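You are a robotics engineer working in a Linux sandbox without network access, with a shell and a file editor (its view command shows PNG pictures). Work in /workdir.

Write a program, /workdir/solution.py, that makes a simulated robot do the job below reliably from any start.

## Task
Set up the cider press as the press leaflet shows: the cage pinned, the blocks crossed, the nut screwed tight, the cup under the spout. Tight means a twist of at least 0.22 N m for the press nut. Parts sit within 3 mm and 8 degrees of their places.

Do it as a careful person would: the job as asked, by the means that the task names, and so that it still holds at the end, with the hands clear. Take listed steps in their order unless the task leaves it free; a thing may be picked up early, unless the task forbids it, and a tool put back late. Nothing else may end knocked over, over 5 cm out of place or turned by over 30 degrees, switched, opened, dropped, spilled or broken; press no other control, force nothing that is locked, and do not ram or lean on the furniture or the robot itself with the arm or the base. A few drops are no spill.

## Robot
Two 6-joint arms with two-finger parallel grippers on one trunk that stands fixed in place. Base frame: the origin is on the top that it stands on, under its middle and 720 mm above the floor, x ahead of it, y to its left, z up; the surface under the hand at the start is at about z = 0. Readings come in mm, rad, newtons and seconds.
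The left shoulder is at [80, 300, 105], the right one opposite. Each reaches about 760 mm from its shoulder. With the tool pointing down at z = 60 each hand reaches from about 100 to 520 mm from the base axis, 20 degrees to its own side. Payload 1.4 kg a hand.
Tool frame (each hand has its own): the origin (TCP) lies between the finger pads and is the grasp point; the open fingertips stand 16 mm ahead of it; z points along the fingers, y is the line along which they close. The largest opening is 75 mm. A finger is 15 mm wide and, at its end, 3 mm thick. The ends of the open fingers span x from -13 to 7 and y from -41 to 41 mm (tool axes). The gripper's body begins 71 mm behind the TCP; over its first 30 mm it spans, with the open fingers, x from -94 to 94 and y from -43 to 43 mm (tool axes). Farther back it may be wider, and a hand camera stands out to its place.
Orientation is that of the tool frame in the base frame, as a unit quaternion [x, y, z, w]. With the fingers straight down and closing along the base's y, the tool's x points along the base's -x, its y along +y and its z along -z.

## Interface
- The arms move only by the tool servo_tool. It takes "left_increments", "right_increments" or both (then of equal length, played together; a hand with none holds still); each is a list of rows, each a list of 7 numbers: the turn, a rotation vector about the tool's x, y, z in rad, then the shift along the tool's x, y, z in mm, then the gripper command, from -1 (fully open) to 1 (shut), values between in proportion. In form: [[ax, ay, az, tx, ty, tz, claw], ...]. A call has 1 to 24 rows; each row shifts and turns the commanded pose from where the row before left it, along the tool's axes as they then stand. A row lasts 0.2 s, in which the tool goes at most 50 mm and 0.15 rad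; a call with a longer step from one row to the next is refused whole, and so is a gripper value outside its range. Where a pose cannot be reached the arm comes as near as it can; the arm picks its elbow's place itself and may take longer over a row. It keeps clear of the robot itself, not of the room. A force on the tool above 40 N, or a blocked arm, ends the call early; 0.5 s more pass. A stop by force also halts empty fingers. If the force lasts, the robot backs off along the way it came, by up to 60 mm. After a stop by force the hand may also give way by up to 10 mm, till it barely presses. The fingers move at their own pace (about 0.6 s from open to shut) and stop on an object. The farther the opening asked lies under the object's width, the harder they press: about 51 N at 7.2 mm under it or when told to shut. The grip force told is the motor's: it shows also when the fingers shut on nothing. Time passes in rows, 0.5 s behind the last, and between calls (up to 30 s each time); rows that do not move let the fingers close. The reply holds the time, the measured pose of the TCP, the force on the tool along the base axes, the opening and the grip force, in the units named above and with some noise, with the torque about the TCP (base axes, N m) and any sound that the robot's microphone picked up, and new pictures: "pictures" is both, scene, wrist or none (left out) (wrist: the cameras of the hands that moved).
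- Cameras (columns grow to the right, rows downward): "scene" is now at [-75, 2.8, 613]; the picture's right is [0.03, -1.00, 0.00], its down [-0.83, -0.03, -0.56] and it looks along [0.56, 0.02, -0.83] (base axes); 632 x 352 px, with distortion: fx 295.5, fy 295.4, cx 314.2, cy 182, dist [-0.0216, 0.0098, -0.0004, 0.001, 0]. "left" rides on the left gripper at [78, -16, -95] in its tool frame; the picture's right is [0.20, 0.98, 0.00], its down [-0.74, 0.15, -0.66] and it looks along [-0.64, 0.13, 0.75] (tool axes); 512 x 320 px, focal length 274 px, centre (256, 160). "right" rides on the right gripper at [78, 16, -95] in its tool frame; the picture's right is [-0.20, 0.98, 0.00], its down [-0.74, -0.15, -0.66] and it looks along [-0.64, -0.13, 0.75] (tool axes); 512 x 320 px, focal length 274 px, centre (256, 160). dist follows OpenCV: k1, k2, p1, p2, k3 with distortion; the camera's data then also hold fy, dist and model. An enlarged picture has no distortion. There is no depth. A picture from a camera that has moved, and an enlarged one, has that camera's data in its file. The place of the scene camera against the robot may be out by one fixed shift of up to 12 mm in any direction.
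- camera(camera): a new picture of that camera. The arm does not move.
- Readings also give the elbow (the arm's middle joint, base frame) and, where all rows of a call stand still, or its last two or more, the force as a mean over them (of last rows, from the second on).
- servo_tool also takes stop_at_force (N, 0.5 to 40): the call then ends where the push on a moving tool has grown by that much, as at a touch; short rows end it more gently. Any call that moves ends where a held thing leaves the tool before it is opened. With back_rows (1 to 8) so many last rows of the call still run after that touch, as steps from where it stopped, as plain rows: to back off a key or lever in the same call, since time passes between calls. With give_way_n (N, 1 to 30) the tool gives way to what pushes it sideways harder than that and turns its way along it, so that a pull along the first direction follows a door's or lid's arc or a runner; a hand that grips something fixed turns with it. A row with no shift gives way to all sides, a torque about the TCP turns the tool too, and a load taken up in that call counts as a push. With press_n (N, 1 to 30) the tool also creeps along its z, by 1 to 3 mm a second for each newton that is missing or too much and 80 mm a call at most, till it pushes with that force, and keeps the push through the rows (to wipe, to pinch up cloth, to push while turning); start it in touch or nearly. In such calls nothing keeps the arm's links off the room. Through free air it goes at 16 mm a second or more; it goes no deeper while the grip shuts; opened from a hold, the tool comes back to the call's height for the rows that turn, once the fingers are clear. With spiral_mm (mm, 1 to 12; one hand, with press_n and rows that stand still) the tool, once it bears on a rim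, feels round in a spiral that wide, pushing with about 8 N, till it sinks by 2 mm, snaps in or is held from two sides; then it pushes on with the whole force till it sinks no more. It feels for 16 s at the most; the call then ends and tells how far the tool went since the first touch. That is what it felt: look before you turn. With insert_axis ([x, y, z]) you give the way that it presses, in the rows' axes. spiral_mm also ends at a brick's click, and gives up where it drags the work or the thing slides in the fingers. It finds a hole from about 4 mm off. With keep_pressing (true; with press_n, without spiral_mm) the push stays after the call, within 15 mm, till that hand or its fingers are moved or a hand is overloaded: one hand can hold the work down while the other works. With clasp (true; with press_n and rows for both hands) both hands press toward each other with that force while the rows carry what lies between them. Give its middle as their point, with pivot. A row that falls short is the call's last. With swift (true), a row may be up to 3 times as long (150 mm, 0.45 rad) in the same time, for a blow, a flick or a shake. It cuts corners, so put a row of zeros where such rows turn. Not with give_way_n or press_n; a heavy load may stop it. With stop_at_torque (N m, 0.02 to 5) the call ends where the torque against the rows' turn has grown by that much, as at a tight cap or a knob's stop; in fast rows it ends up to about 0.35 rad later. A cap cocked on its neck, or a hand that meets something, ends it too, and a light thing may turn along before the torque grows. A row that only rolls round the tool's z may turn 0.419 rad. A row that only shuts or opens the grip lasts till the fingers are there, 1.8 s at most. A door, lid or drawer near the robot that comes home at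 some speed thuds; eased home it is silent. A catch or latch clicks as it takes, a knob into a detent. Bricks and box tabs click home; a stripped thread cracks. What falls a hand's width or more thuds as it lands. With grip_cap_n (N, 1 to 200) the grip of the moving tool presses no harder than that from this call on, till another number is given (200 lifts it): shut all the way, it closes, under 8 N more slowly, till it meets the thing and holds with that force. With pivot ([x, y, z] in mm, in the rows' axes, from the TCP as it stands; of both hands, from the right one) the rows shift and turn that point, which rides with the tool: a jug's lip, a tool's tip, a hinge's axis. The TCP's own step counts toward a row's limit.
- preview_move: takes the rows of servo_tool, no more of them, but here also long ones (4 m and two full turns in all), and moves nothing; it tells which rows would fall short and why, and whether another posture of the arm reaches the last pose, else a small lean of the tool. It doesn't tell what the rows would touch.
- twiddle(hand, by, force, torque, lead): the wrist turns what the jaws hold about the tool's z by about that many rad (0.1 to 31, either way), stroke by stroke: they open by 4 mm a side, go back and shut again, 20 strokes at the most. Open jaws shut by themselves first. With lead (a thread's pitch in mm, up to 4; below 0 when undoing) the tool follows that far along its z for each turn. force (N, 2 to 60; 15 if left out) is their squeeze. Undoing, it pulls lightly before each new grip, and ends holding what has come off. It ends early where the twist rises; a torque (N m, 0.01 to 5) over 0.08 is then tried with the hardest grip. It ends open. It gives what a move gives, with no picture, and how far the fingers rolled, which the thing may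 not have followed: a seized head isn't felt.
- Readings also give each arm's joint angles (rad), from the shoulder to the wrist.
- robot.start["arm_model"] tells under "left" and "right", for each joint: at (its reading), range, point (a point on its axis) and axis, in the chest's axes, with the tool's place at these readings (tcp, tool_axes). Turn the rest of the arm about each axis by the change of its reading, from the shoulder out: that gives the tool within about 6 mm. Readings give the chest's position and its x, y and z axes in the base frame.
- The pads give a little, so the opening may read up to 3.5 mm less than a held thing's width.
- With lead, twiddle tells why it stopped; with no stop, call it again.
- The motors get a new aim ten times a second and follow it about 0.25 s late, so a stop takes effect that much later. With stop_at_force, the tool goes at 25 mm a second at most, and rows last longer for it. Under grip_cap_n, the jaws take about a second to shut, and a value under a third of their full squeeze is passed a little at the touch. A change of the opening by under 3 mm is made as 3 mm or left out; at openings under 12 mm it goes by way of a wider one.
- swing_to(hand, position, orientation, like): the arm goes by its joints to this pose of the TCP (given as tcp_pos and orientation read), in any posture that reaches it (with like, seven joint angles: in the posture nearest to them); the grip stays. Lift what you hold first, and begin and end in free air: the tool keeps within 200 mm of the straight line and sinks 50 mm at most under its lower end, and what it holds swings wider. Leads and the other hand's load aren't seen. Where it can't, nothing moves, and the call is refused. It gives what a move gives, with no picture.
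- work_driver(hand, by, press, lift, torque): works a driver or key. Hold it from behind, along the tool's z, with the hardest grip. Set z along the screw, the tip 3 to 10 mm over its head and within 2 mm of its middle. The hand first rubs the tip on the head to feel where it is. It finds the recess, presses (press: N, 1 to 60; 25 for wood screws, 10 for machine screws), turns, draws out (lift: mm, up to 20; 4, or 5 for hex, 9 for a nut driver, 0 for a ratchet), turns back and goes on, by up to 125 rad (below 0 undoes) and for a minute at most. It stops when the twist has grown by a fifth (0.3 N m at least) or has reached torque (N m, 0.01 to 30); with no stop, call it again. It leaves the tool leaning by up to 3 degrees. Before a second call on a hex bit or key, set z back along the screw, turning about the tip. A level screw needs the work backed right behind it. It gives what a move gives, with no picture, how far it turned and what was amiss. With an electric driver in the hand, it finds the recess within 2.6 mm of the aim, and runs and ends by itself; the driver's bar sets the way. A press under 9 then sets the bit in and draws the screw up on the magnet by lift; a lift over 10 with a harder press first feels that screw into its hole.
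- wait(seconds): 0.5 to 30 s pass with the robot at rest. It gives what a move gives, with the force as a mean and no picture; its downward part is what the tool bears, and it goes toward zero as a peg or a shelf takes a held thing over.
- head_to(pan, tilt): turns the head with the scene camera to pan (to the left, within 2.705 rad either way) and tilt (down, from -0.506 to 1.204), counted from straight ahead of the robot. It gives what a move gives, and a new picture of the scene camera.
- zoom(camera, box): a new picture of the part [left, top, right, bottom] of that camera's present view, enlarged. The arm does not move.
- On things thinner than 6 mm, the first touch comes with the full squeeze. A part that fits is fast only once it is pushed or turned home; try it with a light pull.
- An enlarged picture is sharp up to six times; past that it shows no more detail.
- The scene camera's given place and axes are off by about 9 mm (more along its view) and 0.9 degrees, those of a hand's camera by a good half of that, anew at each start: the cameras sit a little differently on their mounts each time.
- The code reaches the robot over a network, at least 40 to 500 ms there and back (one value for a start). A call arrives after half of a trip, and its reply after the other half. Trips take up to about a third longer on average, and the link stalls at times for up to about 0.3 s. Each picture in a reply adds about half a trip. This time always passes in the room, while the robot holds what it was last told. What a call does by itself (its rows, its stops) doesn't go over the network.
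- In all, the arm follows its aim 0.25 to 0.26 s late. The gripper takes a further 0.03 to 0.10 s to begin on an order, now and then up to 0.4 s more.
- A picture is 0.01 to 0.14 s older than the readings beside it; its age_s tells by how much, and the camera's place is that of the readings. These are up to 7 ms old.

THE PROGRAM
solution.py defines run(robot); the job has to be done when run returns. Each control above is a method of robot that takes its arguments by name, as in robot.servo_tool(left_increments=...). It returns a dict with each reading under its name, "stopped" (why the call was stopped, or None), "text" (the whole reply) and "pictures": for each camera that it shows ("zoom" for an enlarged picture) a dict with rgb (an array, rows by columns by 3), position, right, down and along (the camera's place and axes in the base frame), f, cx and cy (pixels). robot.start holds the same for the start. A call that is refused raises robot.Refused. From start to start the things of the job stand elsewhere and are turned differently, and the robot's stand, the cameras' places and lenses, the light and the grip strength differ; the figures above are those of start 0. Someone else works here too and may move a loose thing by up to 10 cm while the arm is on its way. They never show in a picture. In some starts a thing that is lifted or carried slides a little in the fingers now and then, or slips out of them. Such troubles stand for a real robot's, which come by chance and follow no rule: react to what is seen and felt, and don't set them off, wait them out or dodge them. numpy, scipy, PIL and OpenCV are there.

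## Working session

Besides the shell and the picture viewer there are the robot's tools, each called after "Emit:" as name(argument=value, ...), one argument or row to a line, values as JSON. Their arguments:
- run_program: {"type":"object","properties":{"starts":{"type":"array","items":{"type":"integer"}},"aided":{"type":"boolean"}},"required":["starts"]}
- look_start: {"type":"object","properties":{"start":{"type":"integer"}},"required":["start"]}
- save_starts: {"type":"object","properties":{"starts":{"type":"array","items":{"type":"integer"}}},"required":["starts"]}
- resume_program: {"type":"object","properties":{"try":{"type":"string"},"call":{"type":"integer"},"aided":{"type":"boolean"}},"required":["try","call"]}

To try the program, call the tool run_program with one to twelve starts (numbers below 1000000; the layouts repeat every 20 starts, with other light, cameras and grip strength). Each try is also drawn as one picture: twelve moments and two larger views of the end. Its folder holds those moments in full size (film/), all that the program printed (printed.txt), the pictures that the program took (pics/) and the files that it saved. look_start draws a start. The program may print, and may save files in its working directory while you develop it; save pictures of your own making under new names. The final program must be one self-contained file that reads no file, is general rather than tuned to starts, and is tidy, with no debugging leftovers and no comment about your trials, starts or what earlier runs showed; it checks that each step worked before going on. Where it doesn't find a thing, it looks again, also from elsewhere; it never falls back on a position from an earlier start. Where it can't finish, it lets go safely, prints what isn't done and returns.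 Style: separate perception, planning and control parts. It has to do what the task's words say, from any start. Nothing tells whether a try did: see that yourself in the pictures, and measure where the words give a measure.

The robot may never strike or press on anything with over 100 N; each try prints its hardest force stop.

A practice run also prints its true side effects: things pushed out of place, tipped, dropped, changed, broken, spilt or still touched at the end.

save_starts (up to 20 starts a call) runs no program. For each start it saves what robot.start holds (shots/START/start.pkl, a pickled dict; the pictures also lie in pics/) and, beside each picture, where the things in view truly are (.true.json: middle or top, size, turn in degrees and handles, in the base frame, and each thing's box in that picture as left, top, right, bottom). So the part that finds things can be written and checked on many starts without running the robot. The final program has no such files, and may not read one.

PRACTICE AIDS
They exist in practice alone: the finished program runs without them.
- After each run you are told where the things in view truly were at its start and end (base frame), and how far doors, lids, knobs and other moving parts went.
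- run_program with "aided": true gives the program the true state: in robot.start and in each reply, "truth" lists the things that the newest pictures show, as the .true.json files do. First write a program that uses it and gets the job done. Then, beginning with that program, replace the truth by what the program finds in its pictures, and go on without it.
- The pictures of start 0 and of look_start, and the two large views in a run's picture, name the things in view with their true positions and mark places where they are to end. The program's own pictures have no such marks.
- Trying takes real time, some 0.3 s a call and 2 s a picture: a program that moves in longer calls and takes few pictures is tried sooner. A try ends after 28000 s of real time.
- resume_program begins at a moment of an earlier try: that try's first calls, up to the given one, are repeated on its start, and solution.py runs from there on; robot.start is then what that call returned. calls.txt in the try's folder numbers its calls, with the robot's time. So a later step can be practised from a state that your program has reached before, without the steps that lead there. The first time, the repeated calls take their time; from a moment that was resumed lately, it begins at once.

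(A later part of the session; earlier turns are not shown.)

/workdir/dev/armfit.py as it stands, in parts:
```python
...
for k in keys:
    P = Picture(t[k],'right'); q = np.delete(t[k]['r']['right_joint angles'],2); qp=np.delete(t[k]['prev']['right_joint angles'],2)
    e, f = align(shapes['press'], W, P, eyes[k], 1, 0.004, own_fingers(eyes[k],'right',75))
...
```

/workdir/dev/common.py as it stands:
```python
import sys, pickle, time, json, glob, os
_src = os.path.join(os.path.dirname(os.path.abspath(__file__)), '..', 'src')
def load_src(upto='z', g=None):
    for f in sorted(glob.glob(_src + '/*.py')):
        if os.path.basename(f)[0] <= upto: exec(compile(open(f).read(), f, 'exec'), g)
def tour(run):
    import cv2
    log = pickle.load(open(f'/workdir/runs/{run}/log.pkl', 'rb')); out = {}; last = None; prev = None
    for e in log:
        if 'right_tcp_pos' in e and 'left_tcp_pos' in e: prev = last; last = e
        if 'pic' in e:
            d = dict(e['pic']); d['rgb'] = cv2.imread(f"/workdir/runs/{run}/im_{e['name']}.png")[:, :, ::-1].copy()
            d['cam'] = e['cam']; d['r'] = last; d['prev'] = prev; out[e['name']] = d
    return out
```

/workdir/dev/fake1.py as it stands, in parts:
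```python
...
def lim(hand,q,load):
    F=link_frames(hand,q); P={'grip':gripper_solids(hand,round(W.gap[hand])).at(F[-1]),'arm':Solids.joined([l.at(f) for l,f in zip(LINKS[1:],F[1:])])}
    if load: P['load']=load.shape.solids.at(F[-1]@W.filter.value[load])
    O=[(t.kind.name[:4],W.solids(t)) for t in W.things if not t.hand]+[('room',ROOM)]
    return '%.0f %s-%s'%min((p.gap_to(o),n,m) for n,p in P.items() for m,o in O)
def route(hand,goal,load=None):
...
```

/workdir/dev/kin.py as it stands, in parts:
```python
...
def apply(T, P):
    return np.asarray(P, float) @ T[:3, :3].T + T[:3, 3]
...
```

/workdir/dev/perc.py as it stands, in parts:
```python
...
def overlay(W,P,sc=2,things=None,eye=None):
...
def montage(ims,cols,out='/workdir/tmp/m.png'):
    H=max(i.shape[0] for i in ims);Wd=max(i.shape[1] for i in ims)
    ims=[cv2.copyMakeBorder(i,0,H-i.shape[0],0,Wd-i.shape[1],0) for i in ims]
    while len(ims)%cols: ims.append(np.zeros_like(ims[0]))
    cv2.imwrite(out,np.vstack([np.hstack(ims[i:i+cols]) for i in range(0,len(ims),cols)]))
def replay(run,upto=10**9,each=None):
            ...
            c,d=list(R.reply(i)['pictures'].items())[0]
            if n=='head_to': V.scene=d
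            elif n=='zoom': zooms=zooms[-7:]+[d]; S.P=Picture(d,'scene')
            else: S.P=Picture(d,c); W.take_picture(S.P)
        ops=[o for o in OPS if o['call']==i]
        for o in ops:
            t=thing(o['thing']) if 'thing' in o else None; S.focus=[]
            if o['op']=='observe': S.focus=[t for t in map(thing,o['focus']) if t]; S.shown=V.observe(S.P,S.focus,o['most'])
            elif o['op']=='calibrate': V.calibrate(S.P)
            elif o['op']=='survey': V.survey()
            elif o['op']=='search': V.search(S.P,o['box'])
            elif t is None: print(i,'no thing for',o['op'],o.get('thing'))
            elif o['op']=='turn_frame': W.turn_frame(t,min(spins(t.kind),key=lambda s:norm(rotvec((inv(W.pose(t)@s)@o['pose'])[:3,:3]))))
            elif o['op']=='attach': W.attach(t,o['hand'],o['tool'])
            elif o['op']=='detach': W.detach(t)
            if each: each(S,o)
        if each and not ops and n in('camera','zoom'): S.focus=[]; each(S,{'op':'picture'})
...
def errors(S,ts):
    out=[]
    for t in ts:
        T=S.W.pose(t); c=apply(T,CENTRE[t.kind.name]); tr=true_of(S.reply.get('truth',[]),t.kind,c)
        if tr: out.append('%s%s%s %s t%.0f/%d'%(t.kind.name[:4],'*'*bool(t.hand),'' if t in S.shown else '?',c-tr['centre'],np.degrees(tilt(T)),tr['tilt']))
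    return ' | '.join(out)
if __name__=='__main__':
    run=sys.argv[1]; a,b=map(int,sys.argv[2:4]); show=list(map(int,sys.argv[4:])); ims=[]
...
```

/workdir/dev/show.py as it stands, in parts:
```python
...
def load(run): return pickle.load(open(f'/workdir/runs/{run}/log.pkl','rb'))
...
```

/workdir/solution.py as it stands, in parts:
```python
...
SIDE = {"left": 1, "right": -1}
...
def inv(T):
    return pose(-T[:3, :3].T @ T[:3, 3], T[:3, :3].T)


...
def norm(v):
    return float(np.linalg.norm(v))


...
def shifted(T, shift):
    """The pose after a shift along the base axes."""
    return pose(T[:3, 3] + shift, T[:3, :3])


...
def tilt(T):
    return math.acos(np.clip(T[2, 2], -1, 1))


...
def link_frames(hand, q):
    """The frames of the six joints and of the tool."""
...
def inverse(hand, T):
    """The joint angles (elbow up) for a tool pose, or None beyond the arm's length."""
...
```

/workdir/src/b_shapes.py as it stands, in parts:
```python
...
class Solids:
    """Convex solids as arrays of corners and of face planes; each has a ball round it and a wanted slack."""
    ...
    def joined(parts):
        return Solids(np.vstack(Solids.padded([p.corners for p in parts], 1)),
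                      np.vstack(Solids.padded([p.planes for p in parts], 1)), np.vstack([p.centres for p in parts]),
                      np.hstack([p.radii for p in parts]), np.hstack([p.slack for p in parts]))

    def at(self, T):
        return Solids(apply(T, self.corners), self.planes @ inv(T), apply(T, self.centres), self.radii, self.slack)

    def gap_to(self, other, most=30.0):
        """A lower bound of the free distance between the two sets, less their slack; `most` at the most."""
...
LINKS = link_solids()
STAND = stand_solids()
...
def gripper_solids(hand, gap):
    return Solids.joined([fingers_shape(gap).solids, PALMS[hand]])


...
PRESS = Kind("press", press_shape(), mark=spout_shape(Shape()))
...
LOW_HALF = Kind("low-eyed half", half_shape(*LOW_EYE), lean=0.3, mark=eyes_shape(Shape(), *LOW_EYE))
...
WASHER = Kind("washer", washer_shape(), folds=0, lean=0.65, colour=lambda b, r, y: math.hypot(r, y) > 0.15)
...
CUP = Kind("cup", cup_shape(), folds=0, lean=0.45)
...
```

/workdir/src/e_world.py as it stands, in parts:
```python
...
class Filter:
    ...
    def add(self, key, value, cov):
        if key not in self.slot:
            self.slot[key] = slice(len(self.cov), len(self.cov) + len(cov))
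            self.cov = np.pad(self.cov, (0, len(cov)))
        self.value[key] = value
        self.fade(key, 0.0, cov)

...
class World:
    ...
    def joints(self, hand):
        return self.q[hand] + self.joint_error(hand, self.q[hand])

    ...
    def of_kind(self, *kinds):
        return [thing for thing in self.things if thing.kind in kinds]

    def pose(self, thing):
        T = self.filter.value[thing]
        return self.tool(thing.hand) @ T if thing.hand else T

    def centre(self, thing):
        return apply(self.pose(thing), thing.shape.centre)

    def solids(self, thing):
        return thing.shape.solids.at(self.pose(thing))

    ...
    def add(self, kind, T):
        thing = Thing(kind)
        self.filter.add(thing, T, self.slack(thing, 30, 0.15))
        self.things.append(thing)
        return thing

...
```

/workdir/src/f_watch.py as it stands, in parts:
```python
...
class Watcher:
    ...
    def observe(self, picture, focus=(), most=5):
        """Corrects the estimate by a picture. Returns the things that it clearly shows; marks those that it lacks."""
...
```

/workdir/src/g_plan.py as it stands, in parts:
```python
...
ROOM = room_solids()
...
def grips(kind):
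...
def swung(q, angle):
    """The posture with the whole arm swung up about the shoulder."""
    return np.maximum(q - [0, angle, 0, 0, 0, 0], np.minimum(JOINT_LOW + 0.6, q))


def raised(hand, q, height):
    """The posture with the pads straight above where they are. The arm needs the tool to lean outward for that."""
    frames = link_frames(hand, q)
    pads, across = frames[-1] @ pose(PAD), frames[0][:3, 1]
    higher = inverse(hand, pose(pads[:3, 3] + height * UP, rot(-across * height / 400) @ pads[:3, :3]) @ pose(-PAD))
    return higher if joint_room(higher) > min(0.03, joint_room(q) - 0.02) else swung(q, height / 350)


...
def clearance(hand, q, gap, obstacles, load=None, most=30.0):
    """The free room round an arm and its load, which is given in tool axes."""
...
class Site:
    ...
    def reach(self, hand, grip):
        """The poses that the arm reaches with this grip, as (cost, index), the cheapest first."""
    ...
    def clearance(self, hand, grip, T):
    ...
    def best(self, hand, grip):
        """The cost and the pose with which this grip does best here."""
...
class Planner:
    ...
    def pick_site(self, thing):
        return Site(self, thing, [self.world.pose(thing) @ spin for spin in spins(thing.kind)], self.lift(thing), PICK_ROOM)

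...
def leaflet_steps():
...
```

View /workdir/tmp/m.png

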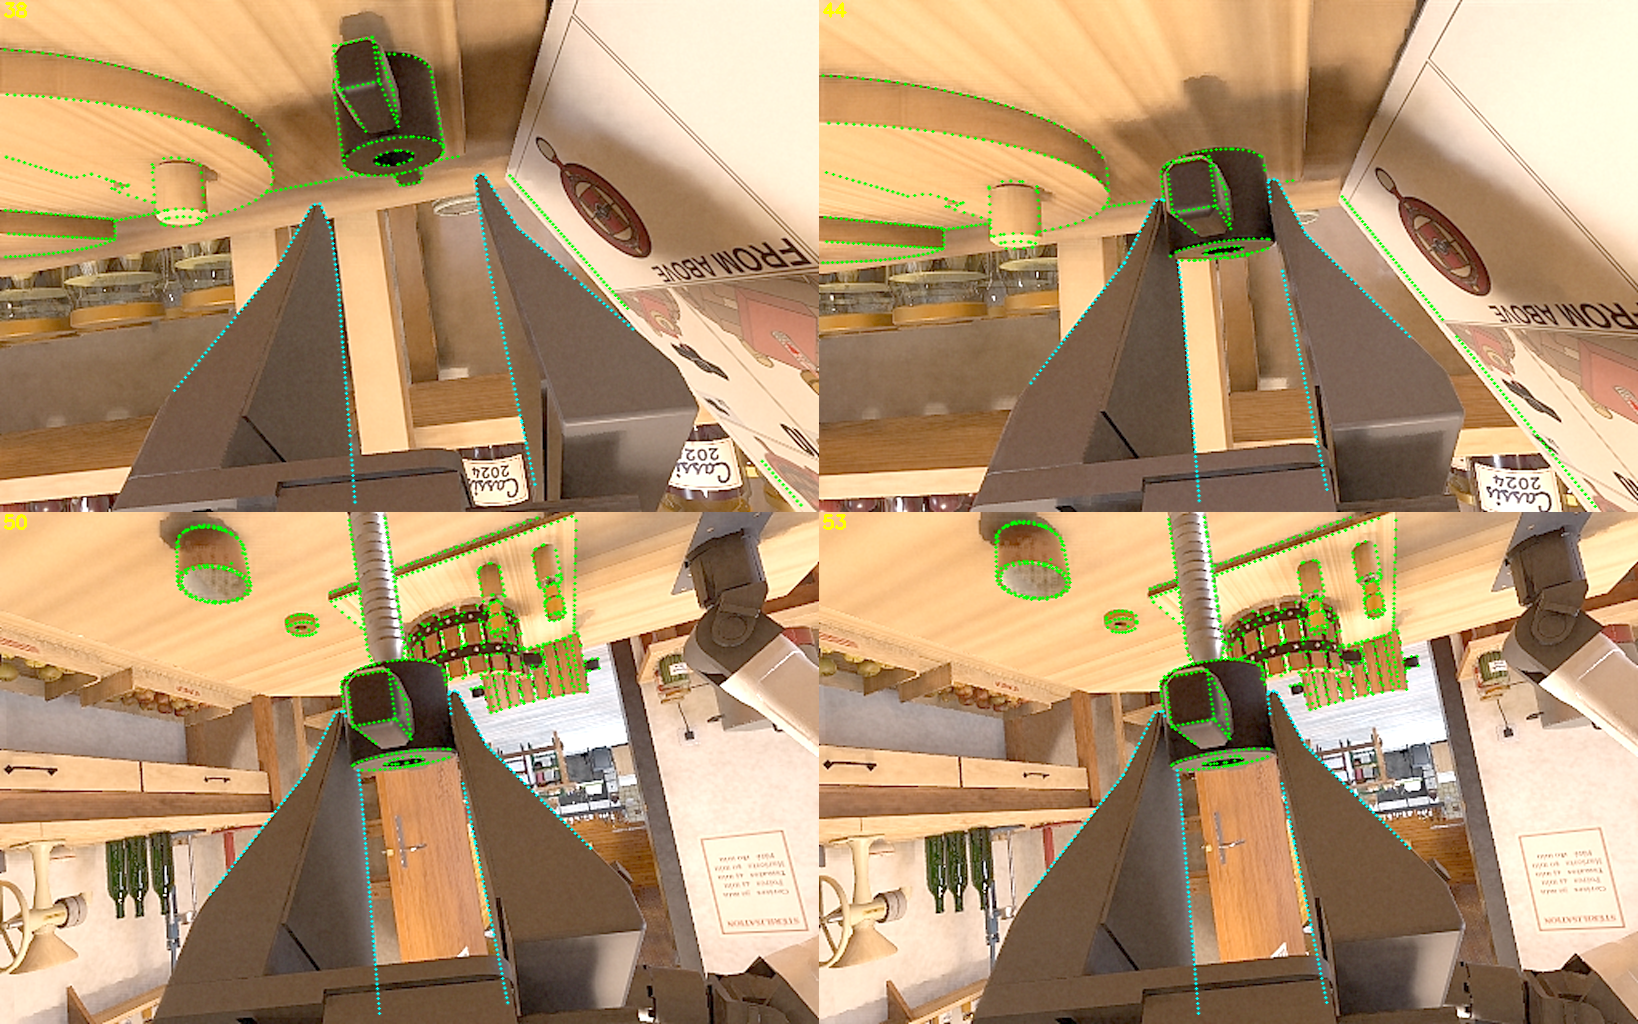

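```bash
cd /workdir/dev; python3 show.py 008_start4 44 66 | cut -c1-150; cat > t2.py <<'E'
from perc import *
run=sys.argv[1]; calls=list(map(int,sys.argv[2:])); ims=[]
def each(S,o):
    if S.i in calls and o['op']=='picture':
        W=S.W; ts=W.of_kind(PRESS)+[t for t in W.things if t.hand]
        S.shown=ts; print(S.i,'before',errors(S,ts)); ims.append(overlay(W,S.P,1.2))
        S.shown=S.V.observe(S.P,ts); print(S.i,'after ',errors(S,ts)); ims.append(overlay(W,S.P,1.2))
replay(run,max(calls),each); montage(ims,2)
E
rm -f ../tmp/m.png; python3 t2.py 008_start4 60 63
```

```text
 44 camera camera=right
    44 >lower nut
 45 servo_ t78 r n22 d248.9 -> [ 380.1 -255.7  189.8] F[ 2. -0. -2.] gap 31.4
 46 servo_ t82 r n17 d144.7 -> [ 287.8 -160.2  251.4] F[-0. -0.  0.] gap 31.4
 47 camera camera=right
 48 servo_ t84 r n5 d8.9 -> [ 296.2 -157.4  246.4] F[ 0. -0. -1.] gap 31.4
 49 servo_ t85 r n4 d12.6 -> [ 296.4 -156.8  233.4] F[ 1. -0.  0.] gap 31.4 stop_at_force=18.0
 50 camera camera=right
 51 servo_ t86 r n2 d1.6 -> [ 296.  -158.   233.7] F[3. 2. 3.] gap 31.4
 52 servo_ t87 r n1 d0.8 -> [ 296.1 -157.8  233.7] F[2. 1. 0.] gap 31.4
 53 camera camera=right
 54 servo_ t88 r n1 d0.7 -> [ 295.2 -158.1  233.4] F[ 2. -1. -1.] gap 31.4
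 55 servo_ t89 r n1 d1.2 -> [ 295.8 -157.8  233.7] F[ 1.  0. -0.] gap 31.4
 56 servo_ t90 r n3 d8.2 -> [ 296.3 -156.7  230.9] F[ 1. -0.  2.] gap 31.4 stop_at_force=18.0
 57 camera camera=right
    57 >screw the press nut nut
 58 servo_ t92 r n3 d3.0 -> [ 296.5 -156.   230.9] F[ 1. -2.  3.] gap 31.4 stop_at_force=15
 59 camera camera=right
 60 zoom   camera=scene
 61 servo_ t96 r n14 d4.6 -> [ 296.7 -159.2  229.5] F[ 0. -2.  0.] gap 31.5
 62 camera camera=right
 63 zoom   camera=scene
 64 servo_ t99 r n14 d4.7 -> [ 292.3 -162.6  230.2] F[-0. -3.  1.] gap 31.5
 65 camera camera=right
 66 zoom   camera=scene
60 before pres [6.1 3.5 0.7] t0/0 | nut* [4.8 1.5 1.2] t1/2
60 after  pres [5.9 2.8 0.7] t0/0 | nut* [5.8 3.4 1. ] t1/2
63 before pres [5.9 2.8 0.7] t0/0 | nut* [6.2 4.1 1.9] t2/3
63 after  pres [5.9 2.9 0.8] t0/0 | nut* [5.9 3.4 1.3] t2/3
```

View /workdir/tmp/m.png

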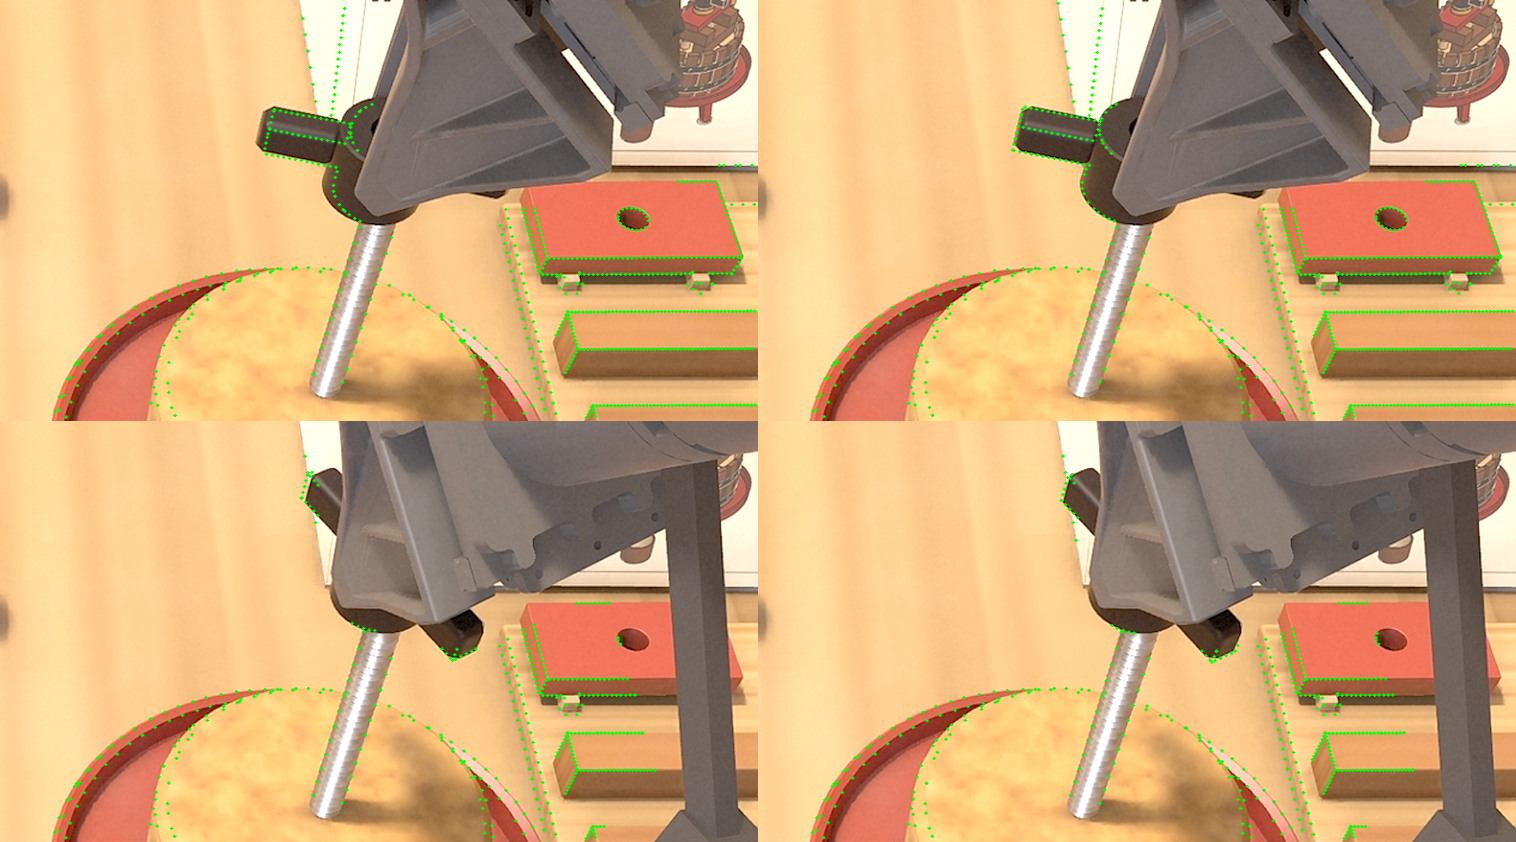

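```bash
cd /workdir/dev; python3 show.py 008_start10 | cut -c1-1200; echo; python3 show.py 008_start10 18 32 | cut -c1-130; cat > t3.py <<'E'
from perc import *
def track(run,name):
    LOG,EV=load(run); last=[]
    for i,(n,kw,r) in enumerate(LOG):
        cur=[(t['centre'],t['yaw'],t['tilt']) for t in r.get('truth',[]) if name in t['name']]
        for c in cur:
            if all(norm(np.subtract(c[0],l[0]))>4 for l in last): print(i,c,end='; '); last.append(c)
    print()
if __name__=='__main__': track(*sys.argv[1:])
E
python3 t3.py 008_start4 nut | cut -c1-300; python3 t3.py 008_start10 cup| cut -c1-300; python3 t3.py 008_start10 lid| cut -c1-700; python3 t3.py 008_start13 washer
```

```text
    0 >begin     19 >do a lid    19 >take     28 >lower lid    28 !lower there is no free route    28 !do there is no free route    28 >recover     38 >do a lid    38 >take     48 >lower lid    48 !lower there is no free route    48 !do there is no free route    48 >recover     58 >do a lid    58 >take     66 !take the fingers did not shut well on the lid    66 !do the fingers did not shut well on the lid    66 >recover     76 >do a lid    76 >take     85 >lower lid    106 >do a lower block    106 >take     116 >lower block    132 >do a lower block    132 >take     141 >lower block    155 >do the cup    155 >take     160 !take the cup is not where it was    160 !do the cup is not where it was    160 >recover     169 >do the cup    169 >take     179 >lower cup

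 18 servo_ t41 r n17 d367.8 -> [165.4 -71.  154.4] F[-0. -1. -0.] gap 75.0
 19 camera camera=right
    19 >do a lid
    19 >take 
 20 servo_ t46 r n17 d287.2 -> [ 193.4 -424.8  101.7] F[-1.  0.  1.] gap 30.6
 21 camera camera=right
 22 servo_ t48 r n7 d46.4 -> [ 184.9 -446.    60.7] F[0. 1. 1.] gap 30.6
 23 camera camera=right
 24 servo_ t50 r n7 d22.7 -> [ 186.2 -449.1   37.8] F[0. 1. 1.] gap 30.6 stop_at_force=18.0
 25 servo_ t51 r n1 d1.2 -> [ 184.6 -449.9   37.1] F[-1.  0. -0.] gap 30.6
 26 servo_ t52 r n1 d0.0 -> [ 185.  -450.1   37. ] F[-1.  1. -0.] gap 14.5 grip_cap_n=200.0
 27 servo_ t54 r n6 d29.8 -> [ 185.4 -450.1   65.3] F[ 1. -0. -2.] gap 14.5
 28 camera camera=right
    28 >lower lid
    28 !lower there is no free route
    28 !do there is no free route
    28 >recover 
 29 servo_ t56 r n1 d0.0 -> [ 185.7 -450.5   66. ] F[-1. -0.  0.] gap 20.7
 30 servo_ t57 r n6 d50.2 -> [ 184.7 -449.3  115.3] F[ 0.  0. -2.] gap 20.7
 31 servo_ t61 r n17 d371.8 -> [ 362.  -304.7  410.5] F[-1.  0. -4.] gap 20.7
 32 zoom   camera=scene
0 ([454.0, -471.0, 23.0], -90.0, 0); 43 ([448.0, -470.0, 40.0], -91.0, 2); 45 ([382.0, -254.0, 180.0], 8.0, 21); 46 ([285.0, -155.0, 242.0], 74.0, 2); 48 ([293.0, -151.0, 237.0], 76.0, 1); 49 ([293.0, -151.0, 224.0], 76.0, 1); 61 ([299.0, -154.0, 222.0], 29.0, 3); 64 ([298.0, -160.0, 222.0], -17.0, 
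0 ([430.0, 397.0, 29.0], 29.0, 0); 159 ([420.0, 363.0, 29.0], 29.0, 0); 178 ([422.0, 363.0, 55.0], 30.0, 1); 180 ([408.0, 198.0, 156.0], -55.0, 22); 181 ([323.0, -10.0, 163.0], -157.0, 20); 182 ([125.0, -153.0, 83.0], 124.0, 1); 185 ([126.0, -155.0, 27.0], 125.0, 1); 195 ([152.0, -157.0, 19.0], 125.
0 ([189.0, -451.0, 21.0], 49.0, 9); 0 ([392.0, -462.0, 26.0], -90.0, 0); 27 ([189.0, -452.0, 49.0], 49.0, 9); 86 ([227.0, -168.0, 219.0], 90.0, 11); 87 ([249.0, -156.0, 177.0], 90.0, 1); 89 ([261.0, -155.0, 159.0], 90.0, 1); 91 ([261.0, -155.0, 153.0], 90.0, 1); 97 ([260.0, -156.0, 129.0], 90.0, 1); 101 ([263.0, -154.0, 124.0], 90.0, 0); 
0 ([443.0, 126.0, 13.0], -167.0, 28); 
```

```bash
cd /workdir/dev; cat > t4.py <<'E'
from perc import *
def lim(W,hand,q,load):
    F=link_frames(hand,q); P={'grip':gripper_solids(hand,round(W.gap[hand])).at(F[-1])}
    if load: P['load']=load.shape.solids.at(F[-1]@W.filter.value[load])
    links=[l.at(f) for l,f in zip(LINKS,F)]
    own=min((p.gap_to(Solids.joined(links[:3]))+8,n,'trunk') for n,p in P.items())
    P['arm']=Solids.joined(links[1:])
    O=[(t.kind.name[:4],W.solids(t)) for t in W.things if not t.hand]+[('room',ROOM)]
    return '%.0f %s-%s'%min(own,*((p.gap_to(o),n,m) for n,p in P.items() for m,o in O))
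if __name__=='__main__':
    S=replay('008_start10',28); W=S.W; hand='right'; t=[t for t in W.things if t.hand][0]; P=Planner(W)
    step=leaflet_steps()[4]; T=W.pose(W.of_kind(PRESS)[0])@step.place
    goal=inverse(hand,shifted(T,T[:3,:3]@step.way[0])@inv(W.filter.value[t])); q0=W.joints(hand)
    np.set_printoptions(precision=2)
    for nm,q in (('start',q0),('goal',goal)): print(nm,q,[lim(W,hand,raised(hand,q,a),t) for a in (0,30,60,100,150,220)],[lim(W,hand,swung(q,a),t) for a in (0.2,0.4,0.7,1.2)])
    for a in (100,150,220):
        A,B=raised(hand,q0,a),raised(hand,goal,30); print(a,[lim(W,hand,A+(B-A)*s,t) for s in np.linspace(0,1,9)])
E
python3 t4.py
```

```text
Traceback (most recent call last):
  File "/workdir/dev/t4.py", line 11, in <module>
    S=replay('008_start10',28); W=S.W; hand='right'; t=[t for t in W.things if t.hand][0]; P=Planner(W)
                                                       ~~~~~~~~~~~~~~~~~~~~~~~~~~~~~~~^^^
IndexError: list index out of range
```

```bash
cd /workdir/dev; sed -i "s/replay('008_start10',28)/replay('008_start10',27)/" t4.py; python3 t4.py
```

```text
start [-0.36 -0.28  2.4   1.04  1.92 -1.18] ['28 load-bloc', '30 arm-bloc', '30 arm-bloc', '30 arm-bloc', '30 arm-bloc', '30 arm-bloc'] ['30 arm-bloc', '30 arm-bloc', '30 arm-room', '30 arm-room']
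goal [0.12 0.02 1.66 1.41 1.15 1.7 ] ['10 load-pres', '8 load-pres', '14 load-pres', '18 load-pres', '30 arm-bloc', '30 arm-bloc'] ['-1 load-pres', '30 arm-bloc', '30 arm-bloc', '30 arm-room']
100 ['30 arm-bloc', '30 arm-bloc', '30 arm-bloc', '30 arm-bloc', '30 arm-bloc', '19 load-pres', '22 load-pres', '-19 load-pres', '8 load-pres']
150 ['30 arm-bloc', '30 arm-bloc', '30 arm-bloc', '30 arm-bloc', '30 arm-bloc', '30 load-pres', '22 load-pres', '-18 load-pres', '8 load-pres']
220 ['30 arm-bloc', '30 arm-bloc', '30 arm-bloc', '30 arm-bloc', '30 arm-bloc', '30 arm-bloc', '19 load-pres', '-16 load-pres', '8 load-pres']
```

```bash
cd /workdir/dev; python3 show.py 008_start10 58 67 | cut -c1-130; rm -f ../tmp/m.png; python3 perc.py 008_start10 58 66 61 63; cat > t5.py <<'E'
from perc import *
S=replay('008_start13',19); W=S.W
for t in W.things:
    if t.kind is WASHER: print(W.centre(t),np.degrees(tilt(W.pose(t))),W.pose(t)[:3,2]); w=t
P=Planner(W); pick=P.pick_site(w)
print(len(grips(WASHER)),[(h,round(pick.best(h,g)[0],1)) for h in SIDE for g in grips(WASHER)])
for h in SIDE:
  print(h,[max([round(pick.clearance(h,g,pick.poses[i]),1) for c,i in pick.reach(h,g)],default=None) for g in grips(WASHER)])
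E
python3 t5.py
```

```text
 58 zoom   camera=scene
    58 >do a lid
    58 >take 
 59 servo_ t90 r n14 d427.2 -> [ 137.7 -450.1   98.9] F[ 1. -1.  1.] gap 30.6
 60 camera camera=right
 61 servo_ t92 r n7 d52.9 -> [ 169.6 -452.1   70.6] F[-2. -2.  0.] gap 30.6
 62 camera camera=right
 63 servo_ t93 r n4 d10.5 -> [ 169.7 -452.1   70.6] F[-1.  0.  1.] gap 30.6
 64 servo_ t94 r n10 d33.3 -> [ 169.7 -452.    70.6] F[-1. -0.  1.] gap 30.6 stop_at_force=18.0
 65 servo_ t96 r n10 d33.3 -> [ 169.7 -452.    70.6] F[-1. -0.  0.] gap 30.6
 66 servo_ t96 r n1 d0.0 -> [ 169.6 -452.1   70.5] F[-0. -0.  0.] gap 0.0 grip_cap_n=200.0
    66 !take the fingers did not shut well on the lid
    66 !do the fingers did not shut well on the lid
    66 >recover 
 67 servo_ t98 r n1 d0.0 -> [ 169.5 -452.1   70.5] F[-1. -0. -0.] gap 9.9
60 r lid [-4.1 -1.2  0.8] t9/9
62 r lid [-4.8 -1.3  1. ] t9/9
[432.  145.4   7.4] 39.00304220781758 [ 0.6 -0.1  0.8]
17 [('left', inf), ('left', inf), ('left', inf), ('left', inf), ('left', inf), ('left', inf), ('left', inf), ('left', inf), ('left', inf), ('left', inf), ('left', inf), ('left', inf), ('left', inf), ('left', inf), ('left', np.float64(0.1)), ('left', np.float64(0.0)), ('left', np.float64(0.0)), ('right', inf), ('right', inf), ('right', inf), ('right', inf), ('right', inf), ('right', inf), ('right', inf), ('right', inf), ('right', inf), ('right', inf), ('right', inf), ('right', inf), ('right', inf), ('right', inf), ('right', inf), ('right', inf), ('right', inf)]
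left [None, None, None, None, None, None, None, None, None, None, None, None, None, None, np.float64(5.9), np.float64(6.0), np.float64(5.5)]
right [None, None, None, None, None, None, None, None, None, None, None, None, None, None, None, None, None]
```

```bash
cd /workdir/dev; cat > t5.py <<'E'
from perc import *
from t4 import lim
np.set_printoptions(precision=2)
def each(S,o):
    for t in S.W.of_kind(WASHER):
        s=(S.W.centre(t).round(0).tolist(),round(np.degrees(tilt(S.W.pose(t)))),t.lost)
        if s[1:]!=each.last: print(S.i,s); each.last=s[1:]
each.last=None
S=replay('008_start13',215,each); W=S.W
LOG,EV=load('008_start10')
for i in (59,61,63,64,65): print(i,np.delete(LOG[i][2]['right_joint angles'],2),[k for k in LOG[i][2] if 'allow' in k or 'short' in k])
S=replay('008_start10',64); print(lim(S.W,'right',S.W.q['right'],None))
F=link_frames('right',S.W.q['right']); G=gripper_solids('right',31).at(F[-1])
print([round(G.gap_to(l.at(f),200)) for l,f in zip(LINKS[:3],F)],G.gap_to(STAND,200),F[-1][:3,2], apply(F[-1],[90,16,-112]))
E
python3 t5.py; python3 show.py 008_start13 | cut -c1-900
```

```text
12 ([443.0, 148.0, 13.0], 27, False)
14 ([431.0, 146.0, 8.0], 39, False)
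58 ([433.0, 143.0, 6.0], 40, False)
59 [-1.77 -0.58  2.46  1.24  0.65 -1.55] ["right joints allow a turn about the tool's z of"]
61 [-1.53 -0.63  2.6   0.88  0.68 -1.18] ["right joints allow a turn about the tool's z of"]
63 [-1.53 -0.63  2.6   0.88  0.68 -1.18] ["right joints allow a turn about the tool's z of"]
64 [-1.53 -0.63  2.6   0.88  0.68 -1.18] ["right joints allow a turn about the tool's z of"]
65 [-1.53 -0.63  2.61  0.88  0.68 -1.18] ["right joints allow a turn about the tool's z of"]
6 grip-trunk
[20, 43, -2] 31.124739110207443 [ 0.78 -0.14 -0.6 ] [  32.13 -407.72   66.96]
    0 >begin     21 >do a lid    21 >take     32 >lower lid    55 >do a lid    55 >take     66 >lower lid    90 >do a lower block    90 >take     100 >lower block    111 >do a lower block    111 >take     120 >lower block    134 >do an upper block    134 >take     144 >lower block    163 >do an upper block    163 >take     173 >lower block    192 >do the thrust plate    192 >take     202 >lower plate    217 >do the washer    217 !do no washer is found within reach    217 >recover     227 >do the washer    227 !do no washer is found within reach    227 >recover     234 >do the press nut    234 >take     244 >lower nut    255 >screw the press nut nut
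```

```bash
cd /workdir/dev; cat > t6.py <<'E'
from perc import *
np.set_printoptions(precision=2)
rows=[]
for f in glob.glob('/workdir/runs/*/log.pkl'):
    L=pickle.load(open(f,'rb')); L=[e[2] for e in L[0]] if isinstance(L,tuple) else L
    for i,r in enumerate(L):
        for h in SIDE:
            if isinstance(r,dict) and h+'_joint angles' in r:
                q=np.delete(r[h+'_joint angles'],2); F=link_frames(h,q); G=gripper_solids(h,round(r[h+'_finger_gap'])).at(F[-1])
                rows.append(([round(G.gap_to(l.at(x),200)) for l,x in zip(LINKS[:3],F)]+[round(G.gap_to(STAND,200))],f.split('/')[3],i,h,q))
for k in range(4):
    seen=set(); out=[]
    for r in sorted(rows,key=lambda r:r[0][k]):
        key=(r[1],r[3],r[0][k])
        if key not in seen: seen.add(key); out.append(r)
        if len(out)==5: break
    print(k); [print('  ',*r) for r in out]
E
python3 t6.py; grep -n "^ *6[1-5]" ../runs/008_start10/calls.txt | cut -c1-300
```

```text
0
   [8, 34, 30, 72] 008_start10 101 right [ 0.53 -0.66  2.35  0.7   1.37 -0.18]
   [10, 35, 30, 74] 008_start10 99 right [ 0.53 -0.66  2.33  0.72  1.37 -0.18]
   [11, 36, 30, 74] 008_start10 100 right [ 0.54 -0.66  2.33  0.72  1.38 -0.18]
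   [12, 37, 30, 75] 008_start10 97 right [ 0.53 -0.65  2.32  0.73  1.37 -0.18]
   [19, 43, 6, 42] 008_start10 68 right [-1.53 -0.76  2.49  1.02  0.68 -1.19]
1
   [79, 23, 46, 97] 008_start6 20 right [ 0.91 -0.39  1.98  1.4   1.59  0.2 ]
   [67, 23, 45, 93] 008_start11 20 right [ 0.91 -0.46  2.04  1.38  1.59  0.2 ]
   [79, 25, 42, 104] 008_start6 112 left [-0.03 -0.11  2.    1.42  1.52  0.1 ]
   [22, 34, 14, 41] 008_start10 59 right [-1.77 -0.58  2.46  1.24  0.65 -1.55]
   [10, 35, 30, 74] 008_start10 99 right [ 0.53 -0.66  2.33  0.72  1.37 -0.18]
2
   [52, 60, -3, 21] 008_start10 81 right [-1.5  -0.37  2.6   0.87  0.65 -1.55]
   [20, 43, -2, 31] 008_start10 61 right [-1.53 -0.63  2.6   0.88  0.68 -1.18]
   [53, 52, 3, 23] 008_start10 79 right [-1.5  -0.4   2.52  0.99  0.65 -1.54]
   [200, 200, 5, 186] 006_start2 27 right [ 0.81  0.11  1.95 -0.76  0.84  0.89]
   [19, 43, 6, 42] 008_start10 68 right [-1.53 -0.76  2.49  1.02  0.68 -1.19]
3
   [131, 142, 30, 12] 006_start5 36 right [ 1.45 -0.5   1.68  1.42  2.15  1.47]
   [113, 132, 29, 18] 006_start5 16 right [ 1.53 -0.5   1.74  1.45  2.2   1.51]
   [200, 200, 32, 20] 008_start10 207 left [ 1.56  0.67  1.32  1.06  1.77 -1.83]
   [52, 60, -3, 21] 008_start10 81 right [-1.5  -0.37  2.6   0.87  0.65 -1.55]
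   [200, 200, 32, 21] 008_start10 197 left [ 1.56  0.67  1.32  1.06  1.77 -1.83]
61:61 91.7 s servo_tool
62:62 91.8 s camera
63:63 93.1 s servo_tool
64:64 94.3 s servo_tool
65:65 95.5 s servo_tool
```

```bash
cd /workdir/dev; cat > t5.py <<'E'
from perc import *
ims=[]
def each(S,o):
    if S.i in (12,14,16,19,21) and o['op']!='calibrate':
        W=S.W; S.shown=W.things; S.reply={'truth':S.R.LOG[0][2]['truth']+S.R.LOG[6][2]['truth']}
        print(S.i,errors(S,W.of_kind(PRESS,WASHER,CUP,LOW_HALF)))
        if S.i in(14,16): ims.append(overlay(W,S.P,1.6))
S=replay('008_start13',21,each); montage(ims,2)
E
rm -f ../tmp/m.png; python3 t5.py
```

```text
12 pres [ 3.7 17.7  0.6] t0/0 | low- [ 7.1 22.2 -0.8] t5/6 | wash [ 0.2 21.9 -0.1] t27/28 | cup [ 7.  19.5 -0.3] t1/0
14 pres [-0.2  6.8  0.6] t0/0 | low- [ 1.6 12.  -3. ] t5/6 | wash [-12.3  20.   -5.5] t39/28 | cup [ 0.5  9.1 -0.5] t1/0
16 pres [-0.9  4.9  0.6] t0/0 | low- [ 0.1 10.2 -3.1] t5/6 | wash [-13.3  18.4  -5.2] t39/28 | cup [-0.7  7.5 -0.4] t1/0
19 pres [2.2 5.5 0.5] t0/0 | low- [ 1.5 11.1 -3.2] t5/6 | wash [-11.   19.4  -5.6] t39/28 | cup [ 1.6  8.9 -0.5] t1/0
21 pres [5.8 3.1 0.5] t0/0 | low- [ 3.   9.3 -4.1] t5/6 | wash [-9.2 17.3 -6.5] t39/28 | cup [ 4.5  7.7 -2. ] t1/0
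21 pres [5.8 3.1 0.5] t0/0 | low- [ 3.   9.3 -4.1] t5/6 | wash [-9.2 17.3 -6.5] t39/28 | cup [ 4.5  7.7 -2. ] t1/0
```

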